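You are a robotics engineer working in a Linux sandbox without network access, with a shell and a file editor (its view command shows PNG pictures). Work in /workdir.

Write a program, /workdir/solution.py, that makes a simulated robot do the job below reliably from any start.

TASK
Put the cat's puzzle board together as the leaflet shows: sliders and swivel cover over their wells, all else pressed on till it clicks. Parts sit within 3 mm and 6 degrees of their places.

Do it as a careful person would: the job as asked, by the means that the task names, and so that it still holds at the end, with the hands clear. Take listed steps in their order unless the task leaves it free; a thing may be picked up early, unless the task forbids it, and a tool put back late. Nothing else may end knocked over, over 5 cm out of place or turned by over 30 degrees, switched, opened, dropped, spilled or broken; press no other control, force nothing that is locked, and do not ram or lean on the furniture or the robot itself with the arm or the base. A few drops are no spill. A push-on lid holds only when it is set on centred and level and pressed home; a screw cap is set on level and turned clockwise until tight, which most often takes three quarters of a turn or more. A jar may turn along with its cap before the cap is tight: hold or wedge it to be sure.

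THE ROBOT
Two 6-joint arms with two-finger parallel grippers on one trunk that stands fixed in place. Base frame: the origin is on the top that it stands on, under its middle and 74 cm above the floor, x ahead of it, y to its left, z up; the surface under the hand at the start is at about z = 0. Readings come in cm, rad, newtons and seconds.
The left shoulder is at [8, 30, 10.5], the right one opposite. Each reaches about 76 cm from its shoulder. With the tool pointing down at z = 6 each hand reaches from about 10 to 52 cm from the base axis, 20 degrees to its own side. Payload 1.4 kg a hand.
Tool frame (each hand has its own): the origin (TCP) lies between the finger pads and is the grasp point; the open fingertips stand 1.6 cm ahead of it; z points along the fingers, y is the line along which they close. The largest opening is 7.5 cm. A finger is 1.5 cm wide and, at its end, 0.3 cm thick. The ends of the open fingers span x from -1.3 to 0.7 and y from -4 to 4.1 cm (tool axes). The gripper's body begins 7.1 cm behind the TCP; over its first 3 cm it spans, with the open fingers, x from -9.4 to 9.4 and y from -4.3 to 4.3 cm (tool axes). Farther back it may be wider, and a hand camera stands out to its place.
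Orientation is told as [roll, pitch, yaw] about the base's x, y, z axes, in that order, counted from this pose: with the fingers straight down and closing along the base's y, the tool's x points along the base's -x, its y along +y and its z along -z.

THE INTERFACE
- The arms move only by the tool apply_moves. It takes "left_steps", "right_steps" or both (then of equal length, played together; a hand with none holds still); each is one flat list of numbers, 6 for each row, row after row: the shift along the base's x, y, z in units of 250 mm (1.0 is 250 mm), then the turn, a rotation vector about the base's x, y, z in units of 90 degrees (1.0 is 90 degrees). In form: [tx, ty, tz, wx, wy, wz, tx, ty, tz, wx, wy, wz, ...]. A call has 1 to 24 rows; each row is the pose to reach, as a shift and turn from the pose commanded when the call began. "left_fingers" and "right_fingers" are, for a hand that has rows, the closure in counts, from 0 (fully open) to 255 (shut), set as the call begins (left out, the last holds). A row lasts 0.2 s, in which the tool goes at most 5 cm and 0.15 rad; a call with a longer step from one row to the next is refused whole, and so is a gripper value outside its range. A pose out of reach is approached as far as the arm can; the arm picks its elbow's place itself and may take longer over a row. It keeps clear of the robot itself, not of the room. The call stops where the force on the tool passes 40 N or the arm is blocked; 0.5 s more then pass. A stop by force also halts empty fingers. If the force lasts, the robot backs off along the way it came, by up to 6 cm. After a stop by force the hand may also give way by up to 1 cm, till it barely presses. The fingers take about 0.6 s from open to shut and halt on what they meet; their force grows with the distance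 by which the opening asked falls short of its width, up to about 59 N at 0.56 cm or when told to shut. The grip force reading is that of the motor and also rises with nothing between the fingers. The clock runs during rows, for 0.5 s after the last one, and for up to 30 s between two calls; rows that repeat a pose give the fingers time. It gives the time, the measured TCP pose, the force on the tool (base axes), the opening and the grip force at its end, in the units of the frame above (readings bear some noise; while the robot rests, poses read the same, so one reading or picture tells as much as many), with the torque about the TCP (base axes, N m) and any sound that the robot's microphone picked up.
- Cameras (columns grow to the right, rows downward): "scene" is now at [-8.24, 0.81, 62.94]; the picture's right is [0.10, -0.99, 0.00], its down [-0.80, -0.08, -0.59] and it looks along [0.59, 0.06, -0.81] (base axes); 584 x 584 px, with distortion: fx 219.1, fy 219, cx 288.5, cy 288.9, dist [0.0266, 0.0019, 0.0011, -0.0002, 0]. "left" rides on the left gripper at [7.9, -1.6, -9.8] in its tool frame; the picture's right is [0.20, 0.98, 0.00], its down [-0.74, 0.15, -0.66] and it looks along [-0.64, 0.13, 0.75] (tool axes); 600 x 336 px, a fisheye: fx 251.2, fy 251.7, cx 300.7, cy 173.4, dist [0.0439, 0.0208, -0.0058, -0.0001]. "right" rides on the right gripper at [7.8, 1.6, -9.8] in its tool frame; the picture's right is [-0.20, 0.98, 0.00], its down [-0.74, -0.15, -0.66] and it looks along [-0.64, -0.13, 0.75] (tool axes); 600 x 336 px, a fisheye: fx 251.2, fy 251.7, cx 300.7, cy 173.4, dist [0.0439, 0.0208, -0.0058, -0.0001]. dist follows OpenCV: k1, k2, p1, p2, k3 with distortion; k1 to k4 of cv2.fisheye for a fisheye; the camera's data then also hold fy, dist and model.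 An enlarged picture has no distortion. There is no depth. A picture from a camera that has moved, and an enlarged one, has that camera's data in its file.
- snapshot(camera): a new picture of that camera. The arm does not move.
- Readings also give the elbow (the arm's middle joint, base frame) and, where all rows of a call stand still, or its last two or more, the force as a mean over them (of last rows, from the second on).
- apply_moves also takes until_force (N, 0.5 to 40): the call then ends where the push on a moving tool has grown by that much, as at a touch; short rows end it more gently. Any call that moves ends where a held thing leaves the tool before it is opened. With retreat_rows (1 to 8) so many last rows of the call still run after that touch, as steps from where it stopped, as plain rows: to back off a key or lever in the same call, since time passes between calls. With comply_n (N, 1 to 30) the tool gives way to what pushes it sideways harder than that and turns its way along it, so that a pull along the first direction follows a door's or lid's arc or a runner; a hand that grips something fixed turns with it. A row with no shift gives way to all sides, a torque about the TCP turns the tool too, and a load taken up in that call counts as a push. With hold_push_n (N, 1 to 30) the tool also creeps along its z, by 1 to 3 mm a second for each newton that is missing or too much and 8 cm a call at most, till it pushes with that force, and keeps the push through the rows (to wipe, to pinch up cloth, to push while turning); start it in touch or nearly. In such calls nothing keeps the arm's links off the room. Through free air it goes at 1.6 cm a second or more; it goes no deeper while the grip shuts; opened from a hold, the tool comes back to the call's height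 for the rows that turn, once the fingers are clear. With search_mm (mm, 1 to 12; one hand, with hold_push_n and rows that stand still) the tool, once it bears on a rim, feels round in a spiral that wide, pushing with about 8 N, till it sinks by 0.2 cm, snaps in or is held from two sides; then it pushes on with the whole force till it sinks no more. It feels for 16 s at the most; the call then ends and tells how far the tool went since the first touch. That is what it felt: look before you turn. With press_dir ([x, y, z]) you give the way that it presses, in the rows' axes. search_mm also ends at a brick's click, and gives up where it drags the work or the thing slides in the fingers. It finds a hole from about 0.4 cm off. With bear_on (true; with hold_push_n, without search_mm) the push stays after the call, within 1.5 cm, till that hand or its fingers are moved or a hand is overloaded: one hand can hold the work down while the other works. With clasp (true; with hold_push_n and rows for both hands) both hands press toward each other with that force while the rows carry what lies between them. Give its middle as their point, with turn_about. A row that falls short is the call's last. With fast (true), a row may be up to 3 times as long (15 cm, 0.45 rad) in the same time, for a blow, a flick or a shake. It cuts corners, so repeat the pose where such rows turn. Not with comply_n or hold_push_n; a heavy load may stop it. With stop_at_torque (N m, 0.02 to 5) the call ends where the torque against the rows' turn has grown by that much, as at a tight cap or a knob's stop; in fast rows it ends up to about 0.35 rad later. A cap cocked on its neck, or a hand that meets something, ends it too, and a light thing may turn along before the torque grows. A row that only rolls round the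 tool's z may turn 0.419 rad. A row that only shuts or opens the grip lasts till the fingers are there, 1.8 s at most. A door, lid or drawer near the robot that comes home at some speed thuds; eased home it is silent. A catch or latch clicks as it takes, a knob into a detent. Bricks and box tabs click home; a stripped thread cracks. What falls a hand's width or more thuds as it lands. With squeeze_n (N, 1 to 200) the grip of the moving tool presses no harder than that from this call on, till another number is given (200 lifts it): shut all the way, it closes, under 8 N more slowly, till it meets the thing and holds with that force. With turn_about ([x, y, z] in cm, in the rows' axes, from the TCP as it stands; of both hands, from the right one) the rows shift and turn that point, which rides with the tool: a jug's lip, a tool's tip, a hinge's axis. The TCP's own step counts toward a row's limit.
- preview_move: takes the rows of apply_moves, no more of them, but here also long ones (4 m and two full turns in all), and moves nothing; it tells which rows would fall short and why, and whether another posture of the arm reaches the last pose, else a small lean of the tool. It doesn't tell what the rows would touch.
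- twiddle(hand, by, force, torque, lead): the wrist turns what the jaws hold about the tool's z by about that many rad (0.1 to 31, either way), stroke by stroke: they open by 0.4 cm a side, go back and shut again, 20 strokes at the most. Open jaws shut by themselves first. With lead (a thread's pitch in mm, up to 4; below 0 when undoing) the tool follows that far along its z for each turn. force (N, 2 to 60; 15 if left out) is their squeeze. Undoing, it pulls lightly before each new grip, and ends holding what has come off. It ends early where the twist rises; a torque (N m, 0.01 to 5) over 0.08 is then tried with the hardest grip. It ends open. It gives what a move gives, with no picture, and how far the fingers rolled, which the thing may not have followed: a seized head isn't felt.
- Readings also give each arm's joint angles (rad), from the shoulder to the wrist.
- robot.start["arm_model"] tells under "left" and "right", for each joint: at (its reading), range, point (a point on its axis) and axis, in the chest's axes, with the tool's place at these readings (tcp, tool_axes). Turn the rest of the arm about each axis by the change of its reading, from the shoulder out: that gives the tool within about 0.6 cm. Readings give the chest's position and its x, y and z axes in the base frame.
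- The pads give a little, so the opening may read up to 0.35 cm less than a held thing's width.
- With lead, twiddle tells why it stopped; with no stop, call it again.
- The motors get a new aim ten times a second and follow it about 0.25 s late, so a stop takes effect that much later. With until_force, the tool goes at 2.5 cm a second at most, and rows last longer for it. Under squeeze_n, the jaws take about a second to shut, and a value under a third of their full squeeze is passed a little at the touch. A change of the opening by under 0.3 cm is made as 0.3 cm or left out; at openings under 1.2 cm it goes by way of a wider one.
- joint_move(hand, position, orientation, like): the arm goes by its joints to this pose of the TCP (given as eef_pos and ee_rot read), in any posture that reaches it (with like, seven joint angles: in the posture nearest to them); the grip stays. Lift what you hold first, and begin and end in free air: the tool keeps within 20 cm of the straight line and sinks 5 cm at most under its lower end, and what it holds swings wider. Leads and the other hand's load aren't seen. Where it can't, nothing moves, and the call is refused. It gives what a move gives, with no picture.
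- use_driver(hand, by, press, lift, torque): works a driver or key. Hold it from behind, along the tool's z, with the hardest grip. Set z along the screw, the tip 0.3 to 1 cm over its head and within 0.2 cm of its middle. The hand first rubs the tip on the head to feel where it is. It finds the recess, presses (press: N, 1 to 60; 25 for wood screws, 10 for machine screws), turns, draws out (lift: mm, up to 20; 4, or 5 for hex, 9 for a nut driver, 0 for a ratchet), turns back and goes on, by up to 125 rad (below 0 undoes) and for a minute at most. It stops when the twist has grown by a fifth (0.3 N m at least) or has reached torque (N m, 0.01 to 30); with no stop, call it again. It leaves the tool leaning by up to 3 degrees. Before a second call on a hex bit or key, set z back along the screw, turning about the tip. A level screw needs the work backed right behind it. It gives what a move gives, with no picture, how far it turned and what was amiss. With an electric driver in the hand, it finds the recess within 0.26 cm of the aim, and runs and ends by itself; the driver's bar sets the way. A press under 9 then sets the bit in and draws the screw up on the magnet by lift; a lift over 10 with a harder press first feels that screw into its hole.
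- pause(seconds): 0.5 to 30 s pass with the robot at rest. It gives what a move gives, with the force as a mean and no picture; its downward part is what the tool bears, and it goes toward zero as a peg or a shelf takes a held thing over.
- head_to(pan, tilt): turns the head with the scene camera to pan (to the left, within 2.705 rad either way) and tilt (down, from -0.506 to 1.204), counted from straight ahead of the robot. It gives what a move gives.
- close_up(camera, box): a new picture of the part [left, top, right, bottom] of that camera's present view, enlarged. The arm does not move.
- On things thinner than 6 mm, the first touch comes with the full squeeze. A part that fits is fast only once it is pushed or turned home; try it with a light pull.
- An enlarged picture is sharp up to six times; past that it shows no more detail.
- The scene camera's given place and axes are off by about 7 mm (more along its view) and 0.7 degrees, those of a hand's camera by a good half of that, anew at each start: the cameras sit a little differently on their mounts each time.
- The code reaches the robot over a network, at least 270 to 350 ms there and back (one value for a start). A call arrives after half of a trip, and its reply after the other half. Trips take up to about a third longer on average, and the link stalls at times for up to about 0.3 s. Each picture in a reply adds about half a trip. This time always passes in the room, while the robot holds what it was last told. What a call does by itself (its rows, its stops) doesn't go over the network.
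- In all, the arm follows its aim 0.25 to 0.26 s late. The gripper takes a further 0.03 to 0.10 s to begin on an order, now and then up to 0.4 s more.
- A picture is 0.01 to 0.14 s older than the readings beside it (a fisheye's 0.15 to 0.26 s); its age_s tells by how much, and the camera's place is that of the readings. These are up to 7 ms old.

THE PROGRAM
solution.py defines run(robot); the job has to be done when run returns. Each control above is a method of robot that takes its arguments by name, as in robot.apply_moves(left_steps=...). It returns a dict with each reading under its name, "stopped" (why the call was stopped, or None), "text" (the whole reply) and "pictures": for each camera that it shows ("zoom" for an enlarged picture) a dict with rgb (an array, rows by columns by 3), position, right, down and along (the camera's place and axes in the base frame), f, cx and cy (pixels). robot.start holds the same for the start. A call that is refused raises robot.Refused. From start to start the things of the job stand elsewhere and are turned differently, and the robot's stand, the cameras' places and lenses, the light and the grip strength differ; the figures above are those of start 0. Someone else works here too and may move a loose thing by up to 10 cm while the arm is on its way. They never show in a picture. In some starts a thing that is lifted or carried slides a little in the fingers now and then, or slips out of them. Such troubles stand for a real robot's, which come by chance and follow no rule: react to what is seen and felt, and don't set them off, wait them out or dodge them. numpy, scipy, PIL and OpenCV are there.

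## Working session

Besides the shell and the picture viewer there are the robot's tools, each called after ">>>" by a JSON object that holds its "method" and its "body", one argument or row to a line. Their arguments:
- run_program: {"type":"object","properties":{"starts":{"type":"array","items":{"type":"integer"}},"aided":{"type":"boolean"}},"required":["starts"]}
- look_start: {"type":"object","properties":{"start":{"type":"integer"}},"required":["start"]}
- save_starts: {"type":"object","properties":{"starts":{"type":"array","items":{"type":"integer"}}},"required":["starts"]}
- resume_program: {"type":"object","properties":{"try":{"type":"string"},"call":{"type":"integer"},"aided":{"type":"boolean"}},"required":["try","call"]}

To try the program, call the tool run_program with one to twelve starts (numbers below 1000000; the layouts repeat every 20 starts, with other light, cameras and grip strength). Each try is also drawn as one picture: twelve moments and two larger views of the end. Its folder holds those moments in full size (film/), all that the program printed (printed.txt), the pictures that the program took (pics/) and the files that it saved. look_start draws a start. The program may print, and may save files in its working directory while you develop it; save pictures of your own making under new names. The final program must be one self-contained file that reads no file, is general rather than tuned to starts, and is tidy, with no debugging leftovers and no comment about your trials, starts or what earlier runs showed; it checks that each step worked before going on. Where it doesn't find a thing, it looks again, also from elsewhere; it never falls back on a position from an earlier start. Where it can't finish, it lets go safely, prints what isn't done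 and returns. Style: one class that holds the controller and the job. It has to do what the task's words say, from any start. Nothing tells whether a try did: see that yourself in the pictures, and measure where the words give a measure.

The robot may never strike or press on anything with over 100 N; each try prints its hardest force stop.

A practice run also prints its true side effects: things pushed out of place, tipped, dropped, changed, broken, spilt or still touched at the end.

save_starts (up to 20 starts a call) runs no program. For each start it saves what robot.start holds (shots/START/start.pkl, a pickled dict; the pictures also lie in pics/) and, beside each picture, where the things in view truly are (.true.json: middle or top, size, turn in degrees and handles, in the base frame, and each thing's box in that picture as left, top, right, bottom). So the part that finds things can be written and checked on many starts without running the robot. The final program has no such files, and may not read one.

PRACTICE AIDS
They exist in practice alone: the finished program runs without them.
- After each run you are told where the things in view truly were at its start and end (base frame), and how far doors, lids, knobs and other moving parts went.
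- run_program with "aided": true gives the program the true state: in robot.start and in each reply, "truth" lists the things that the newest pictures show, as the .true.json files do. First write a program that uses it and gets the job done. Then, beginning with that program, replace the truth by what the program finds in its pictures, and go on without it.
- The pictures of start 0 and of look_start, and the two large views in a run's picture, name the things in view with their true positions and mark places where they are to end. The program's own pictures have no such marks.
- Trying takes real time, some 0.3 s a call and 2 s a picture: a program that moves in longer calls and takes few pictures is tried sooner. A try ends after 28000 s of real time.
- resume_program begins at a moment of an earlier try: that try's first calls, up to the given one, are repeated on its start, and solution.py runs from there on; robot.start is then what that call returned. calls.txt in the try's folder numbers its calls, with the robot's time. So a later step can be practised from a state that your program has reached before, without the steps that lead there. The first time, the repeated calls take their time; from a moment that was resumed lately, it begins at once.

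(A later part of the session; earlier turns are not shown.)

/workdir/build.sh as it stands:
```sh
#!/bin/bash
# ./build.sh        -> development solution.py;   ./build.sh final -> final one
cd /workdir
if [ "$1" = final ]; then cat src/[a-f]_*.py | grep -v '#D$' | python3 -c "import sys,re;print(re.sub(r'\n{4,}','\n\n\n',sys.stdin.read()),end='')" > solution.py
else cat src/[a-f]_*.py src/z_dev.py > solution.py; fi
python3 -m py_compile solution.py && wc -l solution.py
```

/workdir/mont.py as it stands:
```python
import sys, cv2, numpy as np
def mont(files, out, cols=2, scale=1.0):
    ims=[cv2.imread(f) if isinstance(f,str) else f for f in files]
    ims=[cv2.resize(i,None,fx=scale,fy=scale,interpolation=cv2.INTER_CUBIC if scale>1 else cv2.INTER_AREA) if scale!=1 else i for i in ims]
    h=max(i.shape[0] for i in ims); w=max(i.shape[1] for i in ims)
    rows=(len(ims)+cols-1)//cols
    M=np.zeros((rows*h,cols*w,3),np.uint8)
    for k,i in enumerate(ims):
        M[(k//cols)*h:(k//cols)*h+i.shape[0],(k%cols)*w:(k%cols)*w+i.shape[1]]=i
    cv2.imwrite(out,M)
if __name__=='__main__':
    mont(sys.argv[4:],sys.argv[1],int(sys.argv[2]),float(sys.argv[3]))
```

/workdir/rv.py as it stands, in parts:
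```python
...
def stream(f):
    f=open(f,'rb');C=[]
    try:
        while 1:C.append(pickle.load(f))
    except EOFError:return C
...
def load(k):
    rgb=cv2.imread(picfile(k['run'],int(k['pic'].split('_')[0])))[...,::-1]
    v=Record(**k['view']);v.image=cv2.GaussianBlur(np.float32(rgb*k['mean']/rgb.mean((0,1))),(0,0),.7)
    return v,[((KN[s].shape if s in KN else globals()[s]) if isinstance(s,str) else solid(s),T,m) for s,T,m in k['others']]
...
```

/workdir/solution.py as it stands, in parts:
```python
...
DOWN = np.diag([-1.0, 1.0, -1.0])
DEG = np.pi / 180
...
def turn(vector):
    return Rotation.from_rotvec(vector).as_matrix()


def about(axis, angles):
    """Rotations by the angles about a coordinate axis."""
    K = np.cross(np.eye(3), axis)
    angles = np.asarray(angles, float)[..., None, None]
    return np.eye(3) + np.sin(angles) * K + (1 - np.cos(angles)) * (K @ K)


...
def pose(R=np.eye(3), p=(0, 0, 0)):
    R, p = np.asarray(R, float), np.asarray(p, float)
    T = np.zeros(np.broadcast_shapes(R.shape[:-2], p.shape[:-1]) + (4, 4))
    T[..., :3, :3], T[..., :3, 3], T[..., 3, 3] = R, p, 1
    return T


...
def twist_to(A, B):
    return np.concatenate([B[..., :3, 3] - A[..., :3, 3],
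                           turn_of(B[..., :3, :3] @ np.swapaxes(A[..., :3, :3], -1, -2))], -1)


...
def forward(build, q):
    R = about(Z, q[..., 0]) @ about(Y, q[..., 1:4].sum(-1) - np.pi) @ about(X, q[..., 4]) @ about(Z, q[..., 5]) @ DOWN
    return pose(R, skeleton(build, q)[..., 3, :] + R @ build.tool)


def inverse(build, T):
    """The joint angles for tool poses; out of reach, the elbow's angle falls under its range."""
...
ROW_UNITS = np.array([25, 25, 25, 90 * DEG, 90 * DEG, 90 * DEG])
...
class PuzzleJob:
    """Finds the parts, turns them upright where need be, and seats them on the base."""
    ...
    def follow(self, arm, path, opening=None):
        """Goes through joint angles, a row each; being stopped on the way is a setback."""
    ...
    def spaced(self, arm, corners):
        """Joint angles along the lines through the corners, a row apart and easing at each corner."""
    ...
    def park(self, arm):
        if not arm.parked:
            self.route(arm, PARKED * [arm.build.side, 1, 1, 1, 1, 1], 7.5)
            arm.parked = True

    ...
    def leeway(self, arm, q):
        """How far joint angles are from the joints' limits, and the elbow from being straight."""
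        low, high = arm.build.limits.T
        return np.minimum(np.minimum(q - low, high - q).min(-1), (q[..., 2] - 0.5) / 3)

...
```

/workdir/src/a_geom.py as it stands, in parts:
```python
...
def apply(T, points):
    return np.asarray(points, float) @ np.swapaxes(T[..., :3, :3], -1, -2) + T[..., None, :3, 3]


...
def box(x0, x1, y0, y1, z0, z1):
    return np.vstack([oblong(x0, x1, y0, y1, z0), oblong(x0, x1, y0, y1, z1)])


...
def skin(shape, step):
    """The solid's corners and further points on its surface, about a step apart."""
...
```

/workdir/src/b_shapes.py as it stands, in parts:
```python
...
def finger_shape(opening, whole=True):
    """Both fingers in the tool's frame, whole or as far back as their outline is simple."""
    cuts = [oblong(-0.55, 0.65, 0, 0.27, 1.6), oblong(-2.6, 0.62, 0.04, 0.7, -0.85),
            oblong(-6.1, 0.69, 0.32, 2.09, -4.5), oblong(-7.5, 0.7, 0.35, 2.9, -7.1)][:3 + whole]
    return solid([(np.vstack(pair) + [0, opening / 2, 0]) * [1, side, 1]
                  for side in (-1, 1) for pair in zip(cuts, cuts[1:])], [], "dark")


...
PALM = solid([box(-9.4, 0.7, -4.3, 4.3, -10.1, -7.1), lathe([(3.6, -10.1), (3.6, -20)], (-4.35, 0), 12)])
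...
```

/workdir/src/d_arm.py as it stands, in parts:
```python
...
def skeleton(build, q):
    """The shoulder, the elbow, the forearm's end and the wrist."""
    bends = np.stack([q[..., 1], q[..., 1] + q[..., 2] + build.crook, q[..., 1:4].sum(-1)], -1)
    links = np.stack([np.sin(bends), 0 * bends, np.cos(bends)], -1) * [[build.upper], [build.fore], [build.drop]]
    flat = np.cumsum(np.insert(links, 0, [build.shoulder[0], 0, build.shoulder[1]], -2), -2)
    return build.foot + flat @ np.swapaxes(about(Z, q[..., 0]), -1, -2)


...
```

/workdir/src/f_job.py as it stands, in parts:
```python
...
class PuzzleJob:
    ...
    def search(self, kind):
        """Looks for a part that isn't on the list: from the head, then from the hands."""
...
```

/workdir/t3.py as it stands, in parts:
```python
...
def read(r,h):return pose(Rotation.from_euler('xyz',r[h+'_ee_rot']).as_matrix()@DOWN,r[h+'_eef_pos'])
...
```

```bash
cd /workdir; echo $PYTHONPATH; cat > q.py <<'EOF'
from rv import *
C=stream('runs/016_start1/calls.pkl')
for n in (550,552,566):
    name,kw,r=C[n-1];print(n,name,{k:(np.round(v[-6:],3) if 'steps' in k else v) for k,v in kw.items()});print(r['text'][:1000].replace('\n',' | '))
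print([k for k in r])
EOF
python3 q.py; grep -h -i "preview" runs/00*/printed.txt runs/00*/calls.txt 2>/dev/null | head -5
```

```text
550 apply_moves {'fast': False, 'left_fingers': 155, 'left_steps': array([-0.11,  0.01, -0.2 , -0.08,  0.1 ,  0.76])}
t: 1110.9 | left_eef_pos: [14.4, 35.34, 9.32] | left_ee_rot: [0.156, 0.164, 1.533] | left_force: [-1.2, 0.1, 1.1] | left_moment: [0.01, 0.06, -0.01] | left_gripper_width: 2.97 | left_grasp_force: 0.0 | left_joint angles: [-0.829, -0.337, 0.0, 2.283, 1.421, 1.585, 0.693] | left_elbow: [1.51, 25.0, 35.42] | left hand out of reach, approached as far as the arm can: row 6 (row 6: the arm would meet the robot's body; short by 0.4 cm and 0.105 rad) | right_eef_pos: [-0.03, -55.75, 17.77] | right_ee_rot: [0.009, -0.122, -1.799] | right_force: [-1.2, 1.3, -0.2] | right_moment: [-0.02, -0.01, -0.02] | right_gripper_width: 7.45 | right_grasp_force: 0.0 | right_joint angles: [-1.806, 0.045, 0.0, 1.553, 1.419, 1.562, -0.005] | right_elbow: [5.29, -33.1, 36.88] | left joints allow a turn about the tool's z of: [0.873, -1.047] | chest position: [-0.01, -0.01, 10.5] | chest axes: [[1.0, 0.0, 0.0], [0.0, 1.0, 0.0], [0.0, 0.0, 1.0]] | head pan, tilt: [0.093, 0.972]
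552 apply_moves {'until_force': 22, 'left_steps': array([-0.05, -0.01, -0.22, -0.05,  0.06,  0.45])}
t: 1114.2 | left_eef_pos: [13.42, 35.09, 5.49] | left_ee_rot: [0.225, 0.206, 2.032] | left_force: [1.3, 1.5, 1.5] | left_moment: [-0.04, 0.0, -0.02] | left_gripper_width: 2.97 | left_grasp_force: 0.0 | left_joint angles: [-1.073, -0.319, 0.0, 2.456, 1.307, 1.536, 0.929] | left_elbow: [3.0, 24.52, 35.59] | left hand out of reach, approached as far as the arm can: row 9 (row 9: the arm would meet the robot's body; short by 0.4 cm and 0.052 rad) | right_eef_pos: [-0.03, -55.75, 17.77] | right_ee_rot: [0.009, -0.122, -1.799] | right_force: [0.7, -0.2, 0.7] | right_moment: [0.0, 0.02, 0.0] | right_gripper_width: 7.45 | right_grasp_force: 0.0 | right_joint angles: [-1.806, 0.045, 0.0, 1.553, 1.419, 1.562, -0.005] | right_elbow: [5.29, -33.1, 36.88] | left joints allow a turn about the tool's z of: [1.047, -0.349] | chest position: [-0.01, -0.01, 10.5] | chest axes: [[1.0, 0.0, 0.0], [0.0, 1.0, 0.0], [0.0, 0.0, 1.0]] | head pan, tilt: [0.093, 0.972]
566 apply_moves {'until_force': 22, 'left_steps': array([-0.05,  0.02, -0.25,  0.22,  0.04,  0.43])}
t: 1141.4 | left_eef_pos: [14.23, 34.51, 5.32] | left_ee_rot: [0.239, -0.277, 1.972] | left_force: [-0.9, 1.4, 0.9] | left_moment: [-0.04, 0.01, -0.02] | left_gripper_width: 2.97 | left_grasp_force: 0.1 | left_joint angles: [-0.459, -0.461, 0.0, 2.466, 1.368, 1.854, 1.58] | left_elbow: [-2.7, 25.71, 34.1] | left hand out of reach, approached as far as the arm can: row 12 (row 12: the arm would meet the robot's body; short by 0.7 cm and 0.087 rad) | right_eef_pos: [-0.03, -55.75, 17.77] | right_ee_rot: [0.009, -0.122, -1.799] | right_force: [0.5, -0.6, -0.4] | right_moment: [-0.04, 0.03, 0.01] | right_gripper_width: 7.45 | right_grasp_force: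 0.1 | right_joint angles: [-1.806, 0.045, 0.0, 1.553, 1.419, 1.562, -0.005] | right_elbow: [5.29, -33.1, 36.88] | left joints allow a turn about the tool's z of: [0.0, 0.0] | chest position: [-0.01, -0.01, 10.5] | chest axes: [[1.0, 0.0, 0.0], [0.0, 1.0, 0.0], [0.0, 0.0, 1.0]] | head pan, tilt: [0.093, 0.972]
['stopped', 'text', 't', 'left_eef_pos', 'left_ee_rot', 'left_force', 'left_moment', 'left_gripper_width', 'left_grasp_force', 'left_joint angles', 'left_elbow', 'left hand out of reach, approached as far as the arm can', 'right_eef_pos', 'right_ee_rot', 'right_force', 'right_moment', 'right_gripper_width', 'right_grasp_force', 'right_joint angles', 'right_elbow', "left joints allow a turn about the tool's z of", 'chest position', 'chest axes', 'head pan, tilt', 'truth']
```

```bash
cd /workdir; cat > x2.py <<'EOF'


def run(robot):
    import pickle
    job = PuzzleJob(robot); arm = job.arms[0]; b = arm.build
    job.park(job.arms[1])
    q0 = inverse(b, pose(DOWN, b.foot + [26, 0, 14]))
    job.follow(arm, job.spaced(arm, [arm.q, q0]), 3.0)
    rng = np.random.default_rng(int(abs(robot.start["right_eef_pos"][0]) * 1000 + abs(robot.start["right_force"][0]) * 77))
    out = []
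    while len(out) < 330:
        spin, d, lean, z = rng.uniform(-2.1, 2.1), rng.uniform(0, 2 * np.pi), rng.choice([0, 10, 20, 30, 45, 60]) * DEG, rng.choice([1.7, 3, 6, 10])
        R = turn(lean * np.array([np.cos(d), np.sin(d), 0])) @ about(Z, spin) @ DOWN
        yaw = rng.choice([0, 0, 0.9, -0.8, -1.25])
        tools = pose(about(Z, yaw) @ R, b.foot + (np.outer(np.linspace(34, 4, 61), X) + z * Z) @ about(Z, yaw).T)
        q = inverse(b, tools); ok = (job.leeway(arm, q) > 0.01) & (np.abs(forward(b, q) - tools).max((1, 2)) < 1e-3)
        k = np.flatnonzero(ok)
        if len(k) < 8: continue
        q = q[k]
        q = q[np.unique(np.r_[0, np.linspace(max(len(q) - 38, 0), len(q) - 1, 19).astype(int)])]
        path = np.vstack([np.linspace(arm.q, q[0], 5)[1:-1], q])
        rows = twist_to(forward(b, arm.q), forward(b, path))
        try:
            r = robot.preview_move(left_steps=(rows / ROW_UNITS).ravel().tolist())
        except robot.Refused as e:
            out.append((path, "refused " + str(e))); continue
        out.append((path, r["text"]))
        if len(out) == 1: print({k: v for k, v in r.items() if k != "text"})
    pickle.dump((vars(b), out), open("prev.pkl", "wb"))
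EOF
cat src/[a-f]_*.py src/z_dev.py x2.py > solution.py; python3 -m py_compile solution.py
```

```text
(no output)
```

>>> {"method": "run_program", "body": {
  "starts": [1,2],
  "aided": true
}}

```text
start 1: the program ran to its end; ended at 123 s after 332 calls; force stops 0; side effects: none; picture: runs/017_start1/film.png
truly, at the start (base frame, cm): cat puzzle base middle [28.8, 8.3, 2.0], turned -91.0 degrees; green slider middle [46.6, -14.7, 2.3], turned 167.0 degrees; green slider middle [37.6, -19.5, 2.3], turned -18.0 degrees; yellow swivel cover middle [36.4, -31.7, 2.3], turned 135.0 degrees; teal treat pot middle [11.4, 43.3, 2.3], turned 15.0 degrees; yellow treat pot middle [36.1, 39.1, 3.2], turned -168.0 degrees; orange treat pot middle [45.7, 27.4, 2.3], turned -86.0 degrees; purple peg middle [50.4, 42.1, 0.9], turned 158.0 degrees; purple peg middle [30.2, 46.1, 1.8], turned -19.0 degrees; red stop block middle [46.9, -26.6, 1.9], turned 101.0 degrees; blue tunnel middle [24.1, -34.1, 3.2], turned 134.0 degrees; black pin cap middle [21.3, -24.8, 1.0], turned 89.0 degrees; slider board middle [36.3, -23.8, 0.4], turned -90.0 degrees; treat pot board middle [34.0, 37.5, 0.4], turned -90.0 degrees; cat puzzle leaflet middle [61.1, 7.5, 13.3], turned -90.0 degrees
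truly, at the end (base frame, cm): cat puzzle base middle [28.8, 8.3, 2.0], turned -91.0 degrees; green slider middle [46.6, -14.7, 2.3], turned 167.0 degrees; green slider middle [37.6, -19.5, 2.3], turned -18.0 degrees; yellow swivel cover middle [36.4, -31.7, 2.3], turned 135.0 degrees; teal treat pot middle [11.4, 43.3, 2.3], turned 15.0 degrees; yellow treat pot middle [36.1, 39.1, 3.2], turned -168.0 degrees; orange treat pot middle [45.7, 27.4, 2.3], turned -86.0 degrees; purple peg middle [50.4, 42.1, 0.9], turned 158.0 degrees; purple peg middle [30.2, 46.1, 1.8], turned -19.0 degrees; purple peg middle [14.3, 33.3, 1.0], turned -152.0 degrees; red stop block middle [46.9, -26.6, 1.9], turned 101.0 degrees; blue tunnel middle [24.1, -34.1, 3.2], turned 134.0 degrees; black pin cap middle [21.3, -24.8, 1.0], turned 89.0 degrees; treat pot board middle [34.0, 37.5, 0.4], turned -90.0 degrees; cat puzzle leaflet middle [61.1, 7.5, 13.3], turned -90.0 degrees
{'stopped': None, 'left hand would fall short': "row 20, 21, 22, 23 (row 20: the arm would meet the robot's body; short by 0.5 cm and 0.0 rad; no clear posture reaches the last pose from here)", 'truth': [{'name': 'cat puzzle base', 'centre': [28.8, 8.3, 2.0], 'size': [34.0, 23.0, 4.0], 'yaw': -91.0, 'tilt': 0, 'foot_top_z': [0.0, 4.0]}, {'name': 'green slider', 'centre': [46.6, -14.7, 2.3], 'size': [4.4, 4.4, 3.0], 'yaw': 167.0, 'tilt': 0, 'foot_top_z': [0.8, 3.8]}, {'name': 'green slider', 'centre': [37.6, -19.5, 2.3], 'size': [4.4, 4.4, 3.0], 'yaw': -18.0, 'tilt': 0, 'foot_top_z': [0.8, 3.8]}, {'name': 'yellow swivel cover', 'centre': [36.4, -31.7, 2.3], 'size': [7.9, 4.5, 3.0], 'yaw': 135.0, 'tilt': 0, 'foot_top_z': [0.8, 3.8]}, {'name': 'teal treat pot', 'centre': [11.4, 43.3, 2.3], 'size': [4.6, 4.8, 6.0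], 'yaw': 15.0, 'tilt': 88, 'foot_top_z': [-0.6, 5.1]}, {'name': 'yellow treat pot', 'centre': [36.1, 39.1, 3.2], 'size': [4.6, 4.8, 4.7], 'yaw': -168.0, 'tilt': 0, 'foot_top_z': [0.8, 5.5]}, {'name': 'orange treat pot', 'centre': [45.7, 27.4, 2.3], 'size': [4.6, 4.8, 3.4], 'yaw': -86.0, 'tilt': 19, 'foot_top_z': [-0.3, 5.0]}, {'name': 'purple peg', 'centre': [50.4, 42.1, 0.9], 'size': [2.1, 2.1, 5.2], 'yaw': 158.0, 'tilt': 94, 'foot_top_z': [-0.7, 2.5]}, {'name': 'purple peg', 'centre': [30.2, 46.1, 1.8], 'size': [2.1, 2.1, 5.2], 'yaw': -19.0, 'tilt': 94, 'foot_top_z': [0.5, 3.0]}, {'name': 'red stop block', 'centre': [46.9, -26.6, 1.9], 'size': [4.4, 4.4, 2.2], 'yaw': 101.0, 'tilt': 0, 'foot_top_z': [0.8, 3.0]}, {'name': 'blue tunnel', 'centre': [24.1, -34.1, 3.2], 'size': [5.6, 7.5, 5.4], 'yaw': 134.0, 'tilt': 7, 'foot_top_z': [0.0, 6.3]}, {'name': 'black pin cap', 'centre': [21.3, -24.8, 1.0], 'size': [2.1, 2.1, 2.0], 'yaw': 89.0, 'tilt': 0, 'foot_top_z': [0.0, 2.0]}, {'name': 'treat pot board', 'centre': [34.0, 37.5, 0.4], 'size': [20.0, 24.0, 0.8], 'yaw': -90.0, 'tilt': 0, 'foot_top_z': [0.0, 0.8]}, {'name': 'cat puzzle leaflet', 'centre': [61.1, 7.5, 13.3], 'size': [42.0, 19.3, 26.5], 'yaw': -90.0, 'tilt': 0, 'foot_top_z': [0.0, 26.5]}], 'pictures': {}}

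start 2: the program ran to its end; ended at 131 s after 332 calls; force stops 0; side effects: none; picture: runs/017_start2/film.png
truly, at the start (base frame, cm): cat puzzle base middle [26.7, 2.9, 2.0], turned -90.0 degrees; green slider middle [20.5, -22.5, 2.3], turned -90.0 degrees; green slider middle [28.5, -22.5, 2.3], turned -90.0 degrees; yellow swivel cover middle [21.4, -30.3, 2.3], turned 162.0 degrees; teal treat pot middle [29.0, 27.5, 3.8], turned -90.0 degrees; yellow treat pot middle [21.2, 43.8, 2.9], turned 44.0 degrees; orange treat pot middle [39.4, 33.7, 2.5], turned -179.0 degrees; purple peg middle [38.7, 40.2, 1.7], turned 76.0 degrees; purple peg middle [28.1, 38.0, 1.7], turned 110.0 degrees; purple peg middle [22.7, 33.9, 1.7], turned -44.0 degrees; red stop block middle [36.0, -21.1, 1.9], turned 31.0 degrees; blue tunnel middle [38.2, -31.6, 3.5], turned -70.0 degrees; black pin cap middle [19.9, -38.0, 1.8], turned -73.0 degrees; slider board middle [29.0, -28.5, 0.4], turned -90.0 degrees; treat pot board middle [29.0, 32.5, 0.4], turned -90.0 degrees; cat puzzle leaflet middle [57.1, -1.9, 13.3], turned -89.0 degrees
truly, at the end (base frame, cm): cat puzzle base middle [26.7, 2.9, 2.0], turned -90.0 degrees; green slider middle [20.5, -22.5, 2.3], turned -90.0 degrees; green slider middle [28.5, -22.5, 2.3], turned -90.0 degrees; yellow swivel cover middle [21.4, -30.3, 2.3], turned 162.0 degrees; teal treat pot middle [29.0, 27.5, 3.8], turned -90.0 degrees; yellow treat pot middle [21.2, 43.8, 2.9], turned 44.0 degrees; orange treat pot middle [39.4, 33.7, 2.5], turned -179.0 degrees; purple peg middle [38.7, 40.2, 1.7], turned 76.0 degrees; purple peg middle [28.1, 38.0, 1.7], turned 110.0 degrees; purple peg middle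 [22.7, 33.9, 1.7], turned -44.0 degrees; red stop block middle [36.0, -21.1, 1.9], turned 31.0 degrees; blue tunnel middle [38.2, -31.6, 3.5], turned -70.0 degrees; black pin cap middle [19.9, -38.0, 1.8], turned -73.0 degrees; treat pot board middle [29.0, 32.5, 0.4], turned -90.0 degrees; cat puzzle leaflet middle [57.1, -1.9, 13.3], turned -89.0 degrees; slider board middle [29.0, -28.5, 0.4], turned -90.0 degrees
{'stopped': None, 'left hand would fall short': "row 16, 17, 18, 19, 20, 21, 22, 23 (row 16: the arm would meet the robot's body; short by 0.3 cm and 0.0 rad; no clear posture reaches the last pose from here)", 'truth': [{'name': 'cat puzzle base', 'centre': [26.7, 2.9, 2.0], 'size': [34.0, 23.0, 4.0], 'yaw': -90.0, 'tilt': 0, 'foot_top_z': [0.0, 4.0]}, {'name': 'green slider', 'centre': [20.5, -22.5, 2.3], 'size': [4.4, 4.4, 3.0], 'yaw': -90.0, 'tilt': 0, 'foot_top_z': [0.8, 3.8]}, {'name': 'green slider', 'centre': [28.5, -22.5, 2.3], 'size': [4.4, 4.4, 3.0], 'yaw': -90.0, 'tilt': 0, 'foot_top_z': [0.8, 3.8]}, {'name': 'yellow swivel cover', 'centre': [21.4, -30.3, 2.3], 'size': [7.9, 4.5, 3.0], 'yaw': 162.0, 'tilt': 0, 'foot_top_z': [0.8, 3.8]}, {'name': 'teal treat pot', 'centre': [29.0, 27.5, 3.8], 'size': [4.6, 4.8, 6.0], 'yaw': -90.0, 'tilt': 0, 'foot_top_z': [0.8, 6.8]}, {'name': 'yellow treat pot', 'centre': [21.2, 43.8, 2.9], 'size': [4.6, 4.8, 4.7], 'yaw': 44.0, 'tilt': 18, 'foot_top_z': [-0.4, 6.1]}, {'name': 'orange treat pot', 'centre': [39.4, 33.7, 2.5], 'size': [4.6, 4.8, 3.4], 'yaw': -179.0, 'tilt': 0, 'foot_top_z': [0.8, 4.2]}, {'name': 'purple peg', 'centre': [38.7, 40.2, 1.7], 'size': [2.1, 2.1, 5.2], 'yaw': 76.0, 'tilt': 94, 'foot_top_z': [0.5, 3.0]}, {'name': 'purple peg', 'centre': [28.1, 38.0, 1.7], 'size': [2.1, 2.1, 5.2], 'yaw': 110.0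, 'tilt': 94, 'foot_top_z': [0.5, 3.0]}, {'name': 'purple peg', 'centre': [22.7, 33.9, 1.7], 'size': [2.1, 2.1, 5.2], 'yaw': -44.0, 'tilt': 94, 'foot_top_z': [0.5, 3.0]}, {'name': 'red stop block', 'centre': [36.0, -21.1, 1.9], 'size': [4.4, 4.4, 2.2], 'yaw': 31.0, 'tilt': 0, 'foot_top_z': [0.8, 3.0]}, {'name': 'blue tunnel', 'centre': [38.2, -31.6, 3.5], 'size': [5.6, 7.5, 5.4], 'yaw': -70.0, 'tilt': 0, 'foot_top_z': [0.8, 6.2]}, {'name': 'black pin cap', 'centre': [19.9, -38.0, 1.8], 'size': [2.1, 2.1, 2.0], 'yaw': -73.0, 'tilt': 0, 'foot_top_z': [0.8, 2.8]}, {'name': 'treat pot board', 'centre': [29.0, 32.5, 0.4], 'size': [20.0, 24.0, 0.8], 'yaw': -90.0, 'tilt': 0, 'foot_top_z': [0.0, 0.8]}, {'name': 'cat puzzle leaflet', 'centre': [57.1, -1.9, 13.3], 'size': [42.0, 19.3, 26.5], 'yaw': -89.0, 'tilt': 0, 'foot_top_z': [0.0, 26.5]}, {'name': 'slider board', 'centre': [29.0, -28.5, 0.4], 'size': [20.0, 24.0, 0.8], 'yaw': -90.0, 'tilt': 0, 'foot_top_z': [0.0, 0.8]}], 'pictures': {}}
```

```bash
cd /workdir; ./build.sh; cat > p1.py <<'EOF'
from rv import *
import re,collections
D=[];why=collections.Counter()
for s in (1,2):
    b,out=pickle.load(open(f'runs/017_start{s}/prev.pkl','rb'));b=Record(**b)
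    for path,t in out:
        m=re.search(r'\(row (\d+): ([^;)]*)',t)
        why[m.group(2) if m else t[:40]]+=1
        if not m:D.append((b,path[-1],None));continue
        k=int(m.group(1))-1
        if 'body' in m.group(2) or 'itself' in m.group(2):
            if k>4:D.append((b,path[k-1],path[k],m.group(2)))
print(why);pickle.dump([(vars(d[0]),)+d[1:] for d in D],open('selfc.pkl','wb'))
print(vars(b))
for d in D[:45]:
    if d[2] is None:continue
    b=d[0];q=(d[1]+d[2])/2;T=forward(b,q);sk=skeleton(b,q);Rz=about(Z,-q[0])
    print(q,'tcp',Rz@(T[:3,3]-b.foot),'wrist',Rz@(sk[3]-b.foot),'cam',Rz@(apply(T,[[7.9,-1.6,-9.8]])[0]-b.foot))
EOF
python3 p1.py
```

```text
1843 solution.py
Counter({"the arm would meet the robot's body": 576, 'every row is in reach': 79, 'joint 6 at its end (1 is at the shoulder': 4, 'joint 3 at its end (1 is at the shoulder': 1})
{'foot': array([ 6.01, 29.99,  0.  ]), 'limits': array([[-1.45,  2.58],
       [-1.54,  2.06],
       [ 0.03,  3.05],
       [-1.54,  1.54],
       [-1.54,  1.54],
       [-2.06,  2.06]]), 'side': np.float64(1.0), 'shoulder': (np.float64(2.000024999843752), np.float64(10.49)), 'upper': np.float64(26.40501467524682), 'fore': np.float64(25.21948651340863), 'drop': np.float64(7.391088727629309), 'crook': np.float64(-0.2400060950212033), 'tool': array([ 4.4 , -0.  , 16.64])}
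[ 0.09 -0.2   2.53  1.3   0.21  1.77] tcp [ 7.97 -0.73  1.71] wrist [15.14 -0.   17.32] cam [ 14.5  -10.03   7.35]
[ 0.68  0.2   2.46  1.27 -0.06  0.7 ] tcp [ 4.68 -3.75  3.  ] wrist [18.68 -0.   12.27] cam [ 8.27 -9.48 13.74]
[ 1.15 -0.    2.84  0.58 -1.02  0.18] tcp [  6.51 -14.61   1.67] wrist [12.87  0.    8.17] cam [ 1.41 -7.8  11.09]
[-0.12 -0.36  2.57  1.24 -0.18 -1.89] tcp [9.93 1.2  1.71] wrist [13.71 -0.   18.45] cam [13.33 10.79  9.28]
[0.95 0.01 2.41 1.21 0.21 1.14] tcp [ 9.99 -0.47  1.7 ] wrist [19.56 -0.   15.99] cam [ 12.06 -10.18   9.61]
[ 0.37 -0.41  2.45  1.39 -0.44 -1.37] tcp [ 8.39 -3.26  6.  ] wrist [14.   -0.   21.94] cam [ 6.98  7.66 12.31]
[ 1.16 -0.61  2.35  1.41 -0.    0.53] tcp [ 8.2  -2.22 10.01] wrist [12.01 -0.   26.64] cam [ 2.18 -7.57 19.81]
[-0.93 -0.27  2.56  1.34  0.97  1.72] tcp [ 8.36 11.22  5.99] wrist [13.94 -0.   17.78] cam [10.46 -1.15  4.1 ]
[-0.84 -0.37  2.76  0.63  0.78 -0.44] tcp [11.69 13.02  2.99] wrist [14.42 -0.   13.91] cam [ 2.95  7.52 10.37]
[ 0.67  0.21  2.46  1.26 -0.07  0.63] tcp [ 4.72 -3.7   3.  ] wrist [18.83 -0.   12.13] cam [ 8.03 -8.95 14.07]
[-1.05 -0.96  2.44  1.32  0.09  0.9 ] tcp [ 9.8  -1.97 10.01] wrist [ 6.79  0.   26.83] cam [ 3.3  -9.97 17.4 ]
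[-0.2   0.47  2.3   1.41 -0.15 -1.01] tcp [6.13 1.23 3.  ] wrist [21.98 -0.    9.57] cam [10.94  8.44 12.26]
[-0.24 -0.86  2.42  1.44 -0.1  -1.77] tcp [10.69  2.59 10.01] wrist [ 7.43  0.   26.7 ] cam [ 9.44 11.61 18.84]
[ 0.05 -0.44  2.56  1.13  0.14  0.68] tcp [ 8.99 -0.41  3.01] wrist [14.1   0.   19.43] cam [ 4.81 -7.97 12.3 ]
[-0.42  0.09  2.48  1.07 -0.63 -0.07] tcp [ 8.77 -9.59  3.  ] wrist [19.13 -0.   12.82] cam [ 5.82 -4.6  14.28]
[ 0.07 -0.46  2.42  1.01 -0.04  0.11] tcp [14.96 -1.11  6.01] wrist [16.44 -0.   23.11] cam [ 5.72 -3.25 14.44]
[-0.72  0.25  2.36  1.16  0.5  -0.14] tcp [9.8  8.54 3.  ] wrist [21.76  0.   11.96] cam [ 8.23  3.37 14.48]
[ 0.69 -0.74  2.71  1.03 -0.1  -1.13] tcp [10.76  2.27  1.71] wrist [10.24  0.   18.75] cam [ 4.67  9.67 10.03]
[0.01 0.53 2.28 1.37 0.15 0.62] tcp [ 6.25 -0.05  3.  ] wrist [22.58 -0.    8.42] cam [11.07 -7.32 12.22]
[ 1.44  0.34  2.28  1.27 -0.24  0.39] tcp [ 9.43 -5.65  3.  ] wrist [23.17 -0.   11.68] cam [11.82 -7.66 15.3 ]
[-0.11  0.18  2.4   1.34 -0.13  1.35] tcp [ 7.71 -6.36  3.  ] wrist [19.57 -0.   13.72] cam [ 15.15 -13.12  10.75]
[-0.19  0.34  2.34  1.46 -0.38 -0.71] tcp [ 5.13 -3.57  6.  ] wrist [20.83  0.   12.07] cam [ 7.76  3.74 16.04]
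[-0.62 -0.42  2.41  0.96 -0.29 -0.41] tcp [16.72 -3.06  6.01] wrist [17.43  0.   22.92] cam [ 7.23  1.34 13.19]
[ 1.15 -0.51  2.9   0.77 -0.78  0.34] tcp [  5.67 -12.79   1.68] wrist [10.04  0.   12.33] cam [-1.05 -8.79 11.68]
[-0.78 -0.09  2.39  0.99 -0.08 -0.27] tcp [14.   -0.23  1.71] wrist [20.72  0.   17.54] cam [ 7.53  1.19 12.53]
[ 0.78 -0.41  2.29  1.44 -0.04 -0.38] tcp [ 8.44  0.99 10.01] wrist [15.29 -0.   25.76] cam [ 2.28  2.85 20.94]
[ 1.26 -0.33  2.51  1.13 -0.01  1.19] tcp [11.23 -4.23  3.01] wrist [15.73 -0.   19.06] cam [ 11.47 -12.06  12.99]
[-0.83 -0.66  2.37  1.49 -0.34 -0.76] tcp [ 6.16 -2.75 10.01] wrist [10.39  0.   26.45] cam [-0.17  4.57 18.21]
[ 0.12  0.04  2.36  1.08 -0.09  0.01] tcp [11.91 -1.45  1.7 ] wrist [21.57 -0.   15.87] cam [ 7.76 -2.26 13.67]
[-1.15 -0.43  2.29  1.44  0.06  0.44] tcp [ 8.46 -0.83 10.01] wrist [15.09  0.   25.86] cam [ 3.62 -6.26 20.4 ]
[ 0.44 -0.7   2.38  1.46 -0.   -1.12] tcp [ 8.08  3.96 10.  ] wrist [10.    0.   26.64] cam [ 3.2  10.38 19.8 ]
[ 0.34 -0.59  2.5   1.24 -0.    0.85] tcp [ 9.43 -3.31  6.01] wrist [12.33 -0.   22.64] cam [  5.43 -10.31  15.81]
[-0.26 -1.04  2.51  1.19 -0.23  0.57] tcp [10.31 -6.12 10.  ] wrist [ 6.45  0.   25.61] cam [ 0.23 -9.36 16.99]
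[0.32 0.49 2.28 1.35 0.45 0.63] tcp [7.52 4.95 3.  ] wrist [22.87  0.    8.98] cam [ 9.65 -4.67 11.  ]
[-0.56 -0.54  2.65  1.03 -0.    0.51] tcp [ 8.74 -2.14  1.71] wrist [12.58 -0.   18.34] cam [ 2.61 -7.37 11.51]
[ 0.41  0.05  2.47  1.12 -0.16  0.11] tcp [ 7.33 -3.21  1.7 ] wrist [18.99 -0.   13.94] cam [ 5.42 -4.07 14.22]
[ 0.2  -0.6   2.33  1.5   0.15  1.36] tcp [ 9.07 -1.8  10.01] wrist [11.54 -0.   26.94] cam [  9.79 -11.22  18.48]
[-1.09 -0.71  2.36  1.5   0.17  1.3 ] tcp [ 8.14 -1.3  10.01] wrist [ 9.58 -0.   27.11] cam [  7.67 -10.91  18.28]
[-0.26  0.48  2.25  1.46 -0.05  1.32] tcp [ 8.35 -5.04  3.  ] wrist [23.11  0.   10.27] cam [ 16.93 -12.62   8.46]
[-1.1  -0.8   2.75  0.96  0.47  1.29] tcp [12.43  3.81  1.71] wrist [ 9.74 -0.   18.27] cam [10.58 -7.8   6.48]
[ 0.94 -0.07  2.44  1.25 -0.23 -0.92] tcp [ 7.99 -0.35  3.01] wrist [18.14  0.   16.9 ] cam [ 6.44  7.06 13.18]
[ 0.18 -0.32  2.4   1.45 -0.35 -1.64] tcp [ 8.86 -1.6   6.01] wrist [15.2   0.   21.92] cam [10.39  9.28 12.36]
```

```bash
cd /workdir; cat > p2.py <<'EOF'
from rv import *
from scipy.optimize import least_squares
D=pickle.load(open('selfc.pkl','rb'));b=Record(**D[0][0])
Q=np.array([(d[1]+d[2])/2 for d in D if d[2] is not None]);OK=np.array([d[1] for d in D if d[2] is None])
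cam=np.array([7.9,-1.6,-9.8])
fing=skin(finger_shape(3.0),1.3);palm=skin(PALM,2.4);camp=np.vstack([cam+[1.3,0,-1.5]+box(*[-1.5,1.5]*3),np.linspace([1.5,0,-10],cam+[0,0,-2],4)])
print(len(fing),len(palm),len(camp))
def seg(P,a,c):
    t=np.clip(np.einsum('nkj,nj->nk',P-a[:,None],c-a)/np.sum((c-a)**2,1)[:,None],0,1)
    return np.linalg.norm(P-a[:,None]-t[...,None]*(c-a)[:,None],axis=2).min(1)
def room(p,Q):
    T=forward(b,Q);sk=skeleton(b,Q);n=len(Q);foot=np.tile(b.foot,(n,1));out=[]
    side=about(Z,Q[:,0])@Y
    for pts,m in ((fing,p[0]),(palm,p[1]),(camp,p[2])):
        P=apply(T,pts)
        out+= [seg(P,foot,foot+[0,0,5])-p[3]-m,seg(P,sk[:,0]-p[6]*side,sk[:,0]+(p[6]+1e-3)*side)-p[4]-m,seg(P,sk[:,0],sk[:,1])-p[5]-m]
    return np.array(out)
for free in ([1,2,3,4,5,6],[3,4,5],[2,3,4,5]):
    p0=np.array([0,0,0,5,5.5,4,0.])+0.0
    if 6 in free:p0[6]=2
    def full(x):
        p=p0.copy();p[free]=x;return p
    r=least_squares(lambda x:room(full(x),Q).min(0),p0[free],loss='soft_l1',f_scale=.4);p=full(r.x);R=room(p,Q)
    print(p,np.percentile(R.min(0),[0,2,10,50,90,98,100]),np.bincount(R.argmin(0),minlength=9),np.percentile(room(p,OK).min(0),[0,10,50]))
    k=np.argsort(-R.min(0))[:4];print(Q[k],R.min(0)[k],R.argmin(0)[k])
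EOF
python3 p2.py
```

```text
202 132 12
[ 0.   -0.56 -0.65  4.5   4.63  3.55  0.52] [-2.1  -1.17 -0.71 -0.03  1.88  4.23  6.24] [ 33 290   0   0  41   0   8 102  94] [-2.32  0.47  4.79]
[[ 1.7   0.55  2.3   1.29 -0.41  1.05]
 [-1.26  0.44  2.08  1.39 -0.15 -0.65]
 [-1.35  0.12  2.15  1.38 -0.1  -0.74]
 [-1.08  0.09  2.17  1.4   0.08  0.93]] [6.24 5.45 5.36 5.14] [0 8 1 1]
[0.   0.   0.   4.34 4.62 2.78 0.  ] [-2.2  -1.43 -0.87 -0.02  1.87  4.29  6.39] [ 33 248   0   0  83   0   8 116  80] [-2.16  0.63  4.89]
[[ 1.7   0.55  2.3   1.29 -0.41  1.05]
 [-1.26  0.44  2.08  1.39 -0.15 -0.65]
 [-1.35  0.12  2.15  1.38 -0.1  -0.74]
 [-0.55  0.29  2.33  1.25 -0.32  0.85]] [6.39 5.58 5.37 5.27] [0 8 1 1]
[ 0.    0.   -0.51  4.36  4.71  3.41  0.  ] [-1.96 -1.25 -0.73 -0.01  1.82  4.27  6.37] [ 33 250   0   0  86   0   6  98  95] [-2.18  0.6   4.95]
[[ 1.7   0.55  2.3   1.29 -0.41  1.05]
 [-1.26  0.44  2.08  1.39 -0.15 -0.65]
 [-1.35  0.12  2.15  1.38 -0.1  -0.74]
 [-0.55  0.29  2.33  1.25 -0.32  0.85]] [6.37 5.46 5.29 5.19] [0 8 1 1]
```

```bash
cd /workdir; cat >> p2.py <<'EOF'
R=room(p,Q).min(0);T=forward(b,Q)
for k in np.argsort(-R)[:60:3]:print('%.1f'%R[k],'yaw %.1f'%Q[k,0],T[k,:3,3]-b.foot,'z',T[k,:3,2],'cam',apply(T[k],[cam])[0]-b.foot)
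print('neg')
for k in np.argsort(R)[:20:3]:print('%.1f'%R[k],room(p,Q).argmin(0)[k],'yaw %.1f'%Q[k,0],T[k,:3,3]-b.foot,'z',T[k,:3,2],'cam',apply(T[k],[cam])[0]-b.foot)
EOF
python3 p2.py | tail -29
```

```text
 [-0.55  0.29  2.33  1.25 -0.32  0.85]] [6.37 5.46 5.29 5.19] [0 8 1 1]
6.4 yaw 1.7 [ 8.7  10.98  1.7 ] z [ 0.49 -0.71 -0.5 ] cam [10.69 20.03 10.36]
5.2 yaw -0.6 [  4.11 -12.34   3.01] z [-0.7   0.07 -0.71] cam [  6.2  -17.86  14.24]
4.7 yaw -0.8 [  3.55 -10.68   1.71] z [-0.67  0.55 -0.5 ] cam [  4.33 -18.31  11.82]
4.5 yaw 1.4 [6.83 8.62 3.  ] z [ 0.15 -0.69 -0.71] cam [ 9.14 10.73 15.3 ]
4.2 yaw -1.1 [  4.1  -12.34   6.01] z [-0.34  0.03 -0.94] cam [ 8.37 -4.63 15.14]
3.9 yaw -0.6 [  4.11 -12.33   3.  ] z [-0.5   0.03 -0.87] cam [  3.77 -18.07  14.32]
3.8 yaw 0.8 [6.38 8.03 3.  ] z [-0.8  -0.34 -0.5 ] cam [17.68  4.15  7.29]
3.7 yaw -0.7 [  4.1  -12.33   6.  ] z [-0.47  0.16 -0.87] cam [  4.26 -20.48  15.73]
3.6 yaw 1.9 [ 9.32 11.76  6.  ] z [ 0.81 -0.3  -0.5 ] cam [ 5.38 14.01 17.86]
3.3 yaw -1.3 [ 8.7  -8.97  1.71] z [ 0.06  0.34 -0.94] cam [13.77 -6.97 13.18]
3.1 yaw -0.9 [ 16.37 -16.87   6.02] z [ 0.66 -0.56 -0.5 ] cam [ 6.35 -9.36  3.98]
3.0 yaw -1.4 [  4.1  -12.34   3.01] z [-0.16  0.08 -0.98] cam [10.13 -6.42 12.48]
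2.8 yaw 0.9 [6.22 7.83 1.7 ] z [-0.43 -0.25 -0.87] cam [15.31  3.84  9.61]
2.7 yaw 1.2 [6.84 8.63 3.01] z [-0.25 -0.43 -0.87] cam [17.11 12.    9.66]
2.5 yaw -0.1 [ 6.97 -7.17  3.  ] z [-0.71 -0.05 -0.71] cam [ 13.62 -14.7   10.75]
2.4 yaw 0.9 [5.28 6.66 1.7 ] z [-0.46 -0.54 -0.71] cam [ 9.73  5.56 13.54]
2.2 yaw 0.1 [5.6  7.04 3.  ] z [-0.67  0.55 -0.5 ] cam [ 7.13 -4.6   7.79]
2.1 yaw -0.0 [ 6.97 -7.16  6.01] z [-0.63 -0.59 -0.5 ] cam [ 7.17  3.71 12.56]
1.9 yaw 0.4 [17.    0.02  1.71] z [ 0.6  -0.38 -0.71] cam [6.5  7.04 2.94]
1.8 yaw -1.1 [  4.42 -13.28   1.71] z [ 0.15 -0.09 -0.98] cam [ -4.91 -13.84  10.3 ]
neg
-2.0 0 yaw 0.3 [ 4.51 -0.    1.71] z [-0.67 -0.21 -0.71] cam [ 7.6  -3.2  13.59]
-1.8 4 yaw 0.2 [ 8.09 10.15  2.98] z [ 0.01  0.71 -0.71] cam [11.34 -1.98  4.76]
-1.3 0 yaw 0.0 [ 4.75 -0.01  1.72] z [-0.49  0.1  -0.87] cam [ 4.28 -6.67 12.5 ]
-1.3 4 yaw -0.3 [11.   -0.01  1.72] z [ 0.15 -0.08 -0.98] cam [ 5.9   7.91 10.22]
-1.2 7 yaw 1.0 [12.74 16.06 10.01] z [ 0.47  0.53 -0.71] cam [ 7.19  4.78 11.74]
-1.2 8 yaw 0.3 [9. 0. 6.] z [-0.27 -0.2  -0.94] cam [ 4.95 -1.48 17.94]
-1.1 4 yaw -1.2 [ 8.35 -8.63  1.71] z [ 0.5   0.05 -0.87] cam [ -3.36 -10.6    6.18]
```

```bash
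cd /workdir; cat > p3.py <<'EOF'
exec(open('p2.py').read().split('def room')[0])
def room(p,Q):
    T=forward(b,Q);sk=skeleton(b,Q);n=len(Q);foot=np.tile(b.foot,(n,1));out=[]
    for pts,m in ((fing,p[0]),(palm,p[1]),(camp,p[2])):
        P=apply(T,pts)
        out+= [seg(P,foot+[0,-p[6],p[7]],foot+[0,p[6],p[7]])-p[3]-m,seg(P,foot+[0,0,3],sk[:,0])-p[4]-m,seg(P,sk[:,0],sk[:,1])-p[5]-m]
    return np.array(out)
for free in ([1,2,3,4,5,6,7],[3,4,5,6,7],[3,4,5,6]):
    p0=np.array([0,0,0,5,5,3.5,7,1.])
    def full(x):
        p=p0.copy();p[free]=x;return p
    r=least_squares(lambda x:room(full(x),Q).min(0),p0[free],loss='soft_l1',f_scale=.4);p=full(r.x);R=room(p,Q)
    print(p,np.percentile(R.min(0),[0,2,10,50,90,98,100]),np.bincount(R.argmin(0),minlength=9),np.percentile(room(p,OK).min(0),[0,10,50]))
R=room(p,Q).min(0);T=forward(b,Q)
for k in np.argsort(-R)[:24:2]:print('%.1f'%R[k],room(p,Q).argmin(0)[k],'yaw %.1f'%Q[k,0],T[k,:3,3]-b.foot,'z',T[k,:3,2],'cam',apply(T[k],[cam])[0]-b.foot)
EOF
python3 p3.py
```

```text
202 132 12
[ 0.   -0.69 -0.8   4.12  4.57  3.66  7.43  4.48] [-2.   -1.01 -0.65  0.01  0.61  1.31  2.22] [102 247   0   5  26   0  18  77  93] [-1.38  0.49  3.62]
[0.   0.   0.   4.01 4.38 2.72 7.55 4.45] [-2.66 -1.46 -0.81  0.02  0.61  1.08  2.17] [105 208   0   7  57   0  18  98  75] [-1.3   0.55  3.63]
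[0.   0.   0.   4.31 4.43 2.73 8.13 1.  ] [-2.05 -1.49 -0.9  -0.    0.79  1.39  2.18] [ 89 218   0   3  66   0  10 108  74] [-2.22  0.79  3.95]
2.2 7 yaw -0.0 [ 6.97 -7.16  6.01] z [-0.63 -0.59 -0.5 ] cam [ 7.17  3.71 12.56]
2.0 0 yaw -0.9 [ 9.06 -9.32  1.71] z [-0.17 -0.02 -0.98] cam [16.39 -3.45 10.24]
1.8 7 yaw -0.4 [16.5  -0.01 10.01] z [ 0.48  0.14 -0.87] cam [ 5.63  3.08 15.8 ]
1.8 8 yaw -0.2 [13.   -0.    6.01] z [ 0.  0. -1.] cam [ 5.65  3.3  15.81]
1.7 0 yaw -1.1 [  4.1  -12.34   6.  ] z [-0.16  0.47 -0.87] cam [ -2.32 -17.49  15.66]
1.4 0 yaw -1.4 [  4.1  -12.34   6.  ] z [-0.2   0.46 -0.87] cam [ 8.78 -9.87 17.54]
1.4 8 yaw -0.6 [17.   -0.01  6.01] z [ 0.3   0.4  -0.87] cam [ 7.77  1.08 14.66]
1.4 1 yaw 0.3 [6.23 7.82 6.  ] z [-0.6   0.37 -0.71] cam [13.19 -2.48  8.54]
1.4 0 yaw -1.0 [  3.86 -11.63   6.  ] z [-0.45  0.54 -0.71] cam [  1.35 -17.43  17.  ]
1.3 0 yaw 1.2 [6.84 8.63 3.01] z [-0.25 -0.43 -0.87] cam [17.11 12.    9.66]
1.3 0 yaw -0.7 [  4.1  -12.33   6.  ] z [-0.47  0.16 -0.87] cam [  4.26 -20.48  15.73]
1.2 0 yaw -1.1 [  4.1  -12.34   6.01] z [-0.34  0.03 -0.94] cam [ 8.37 -4.63 15.14]
```

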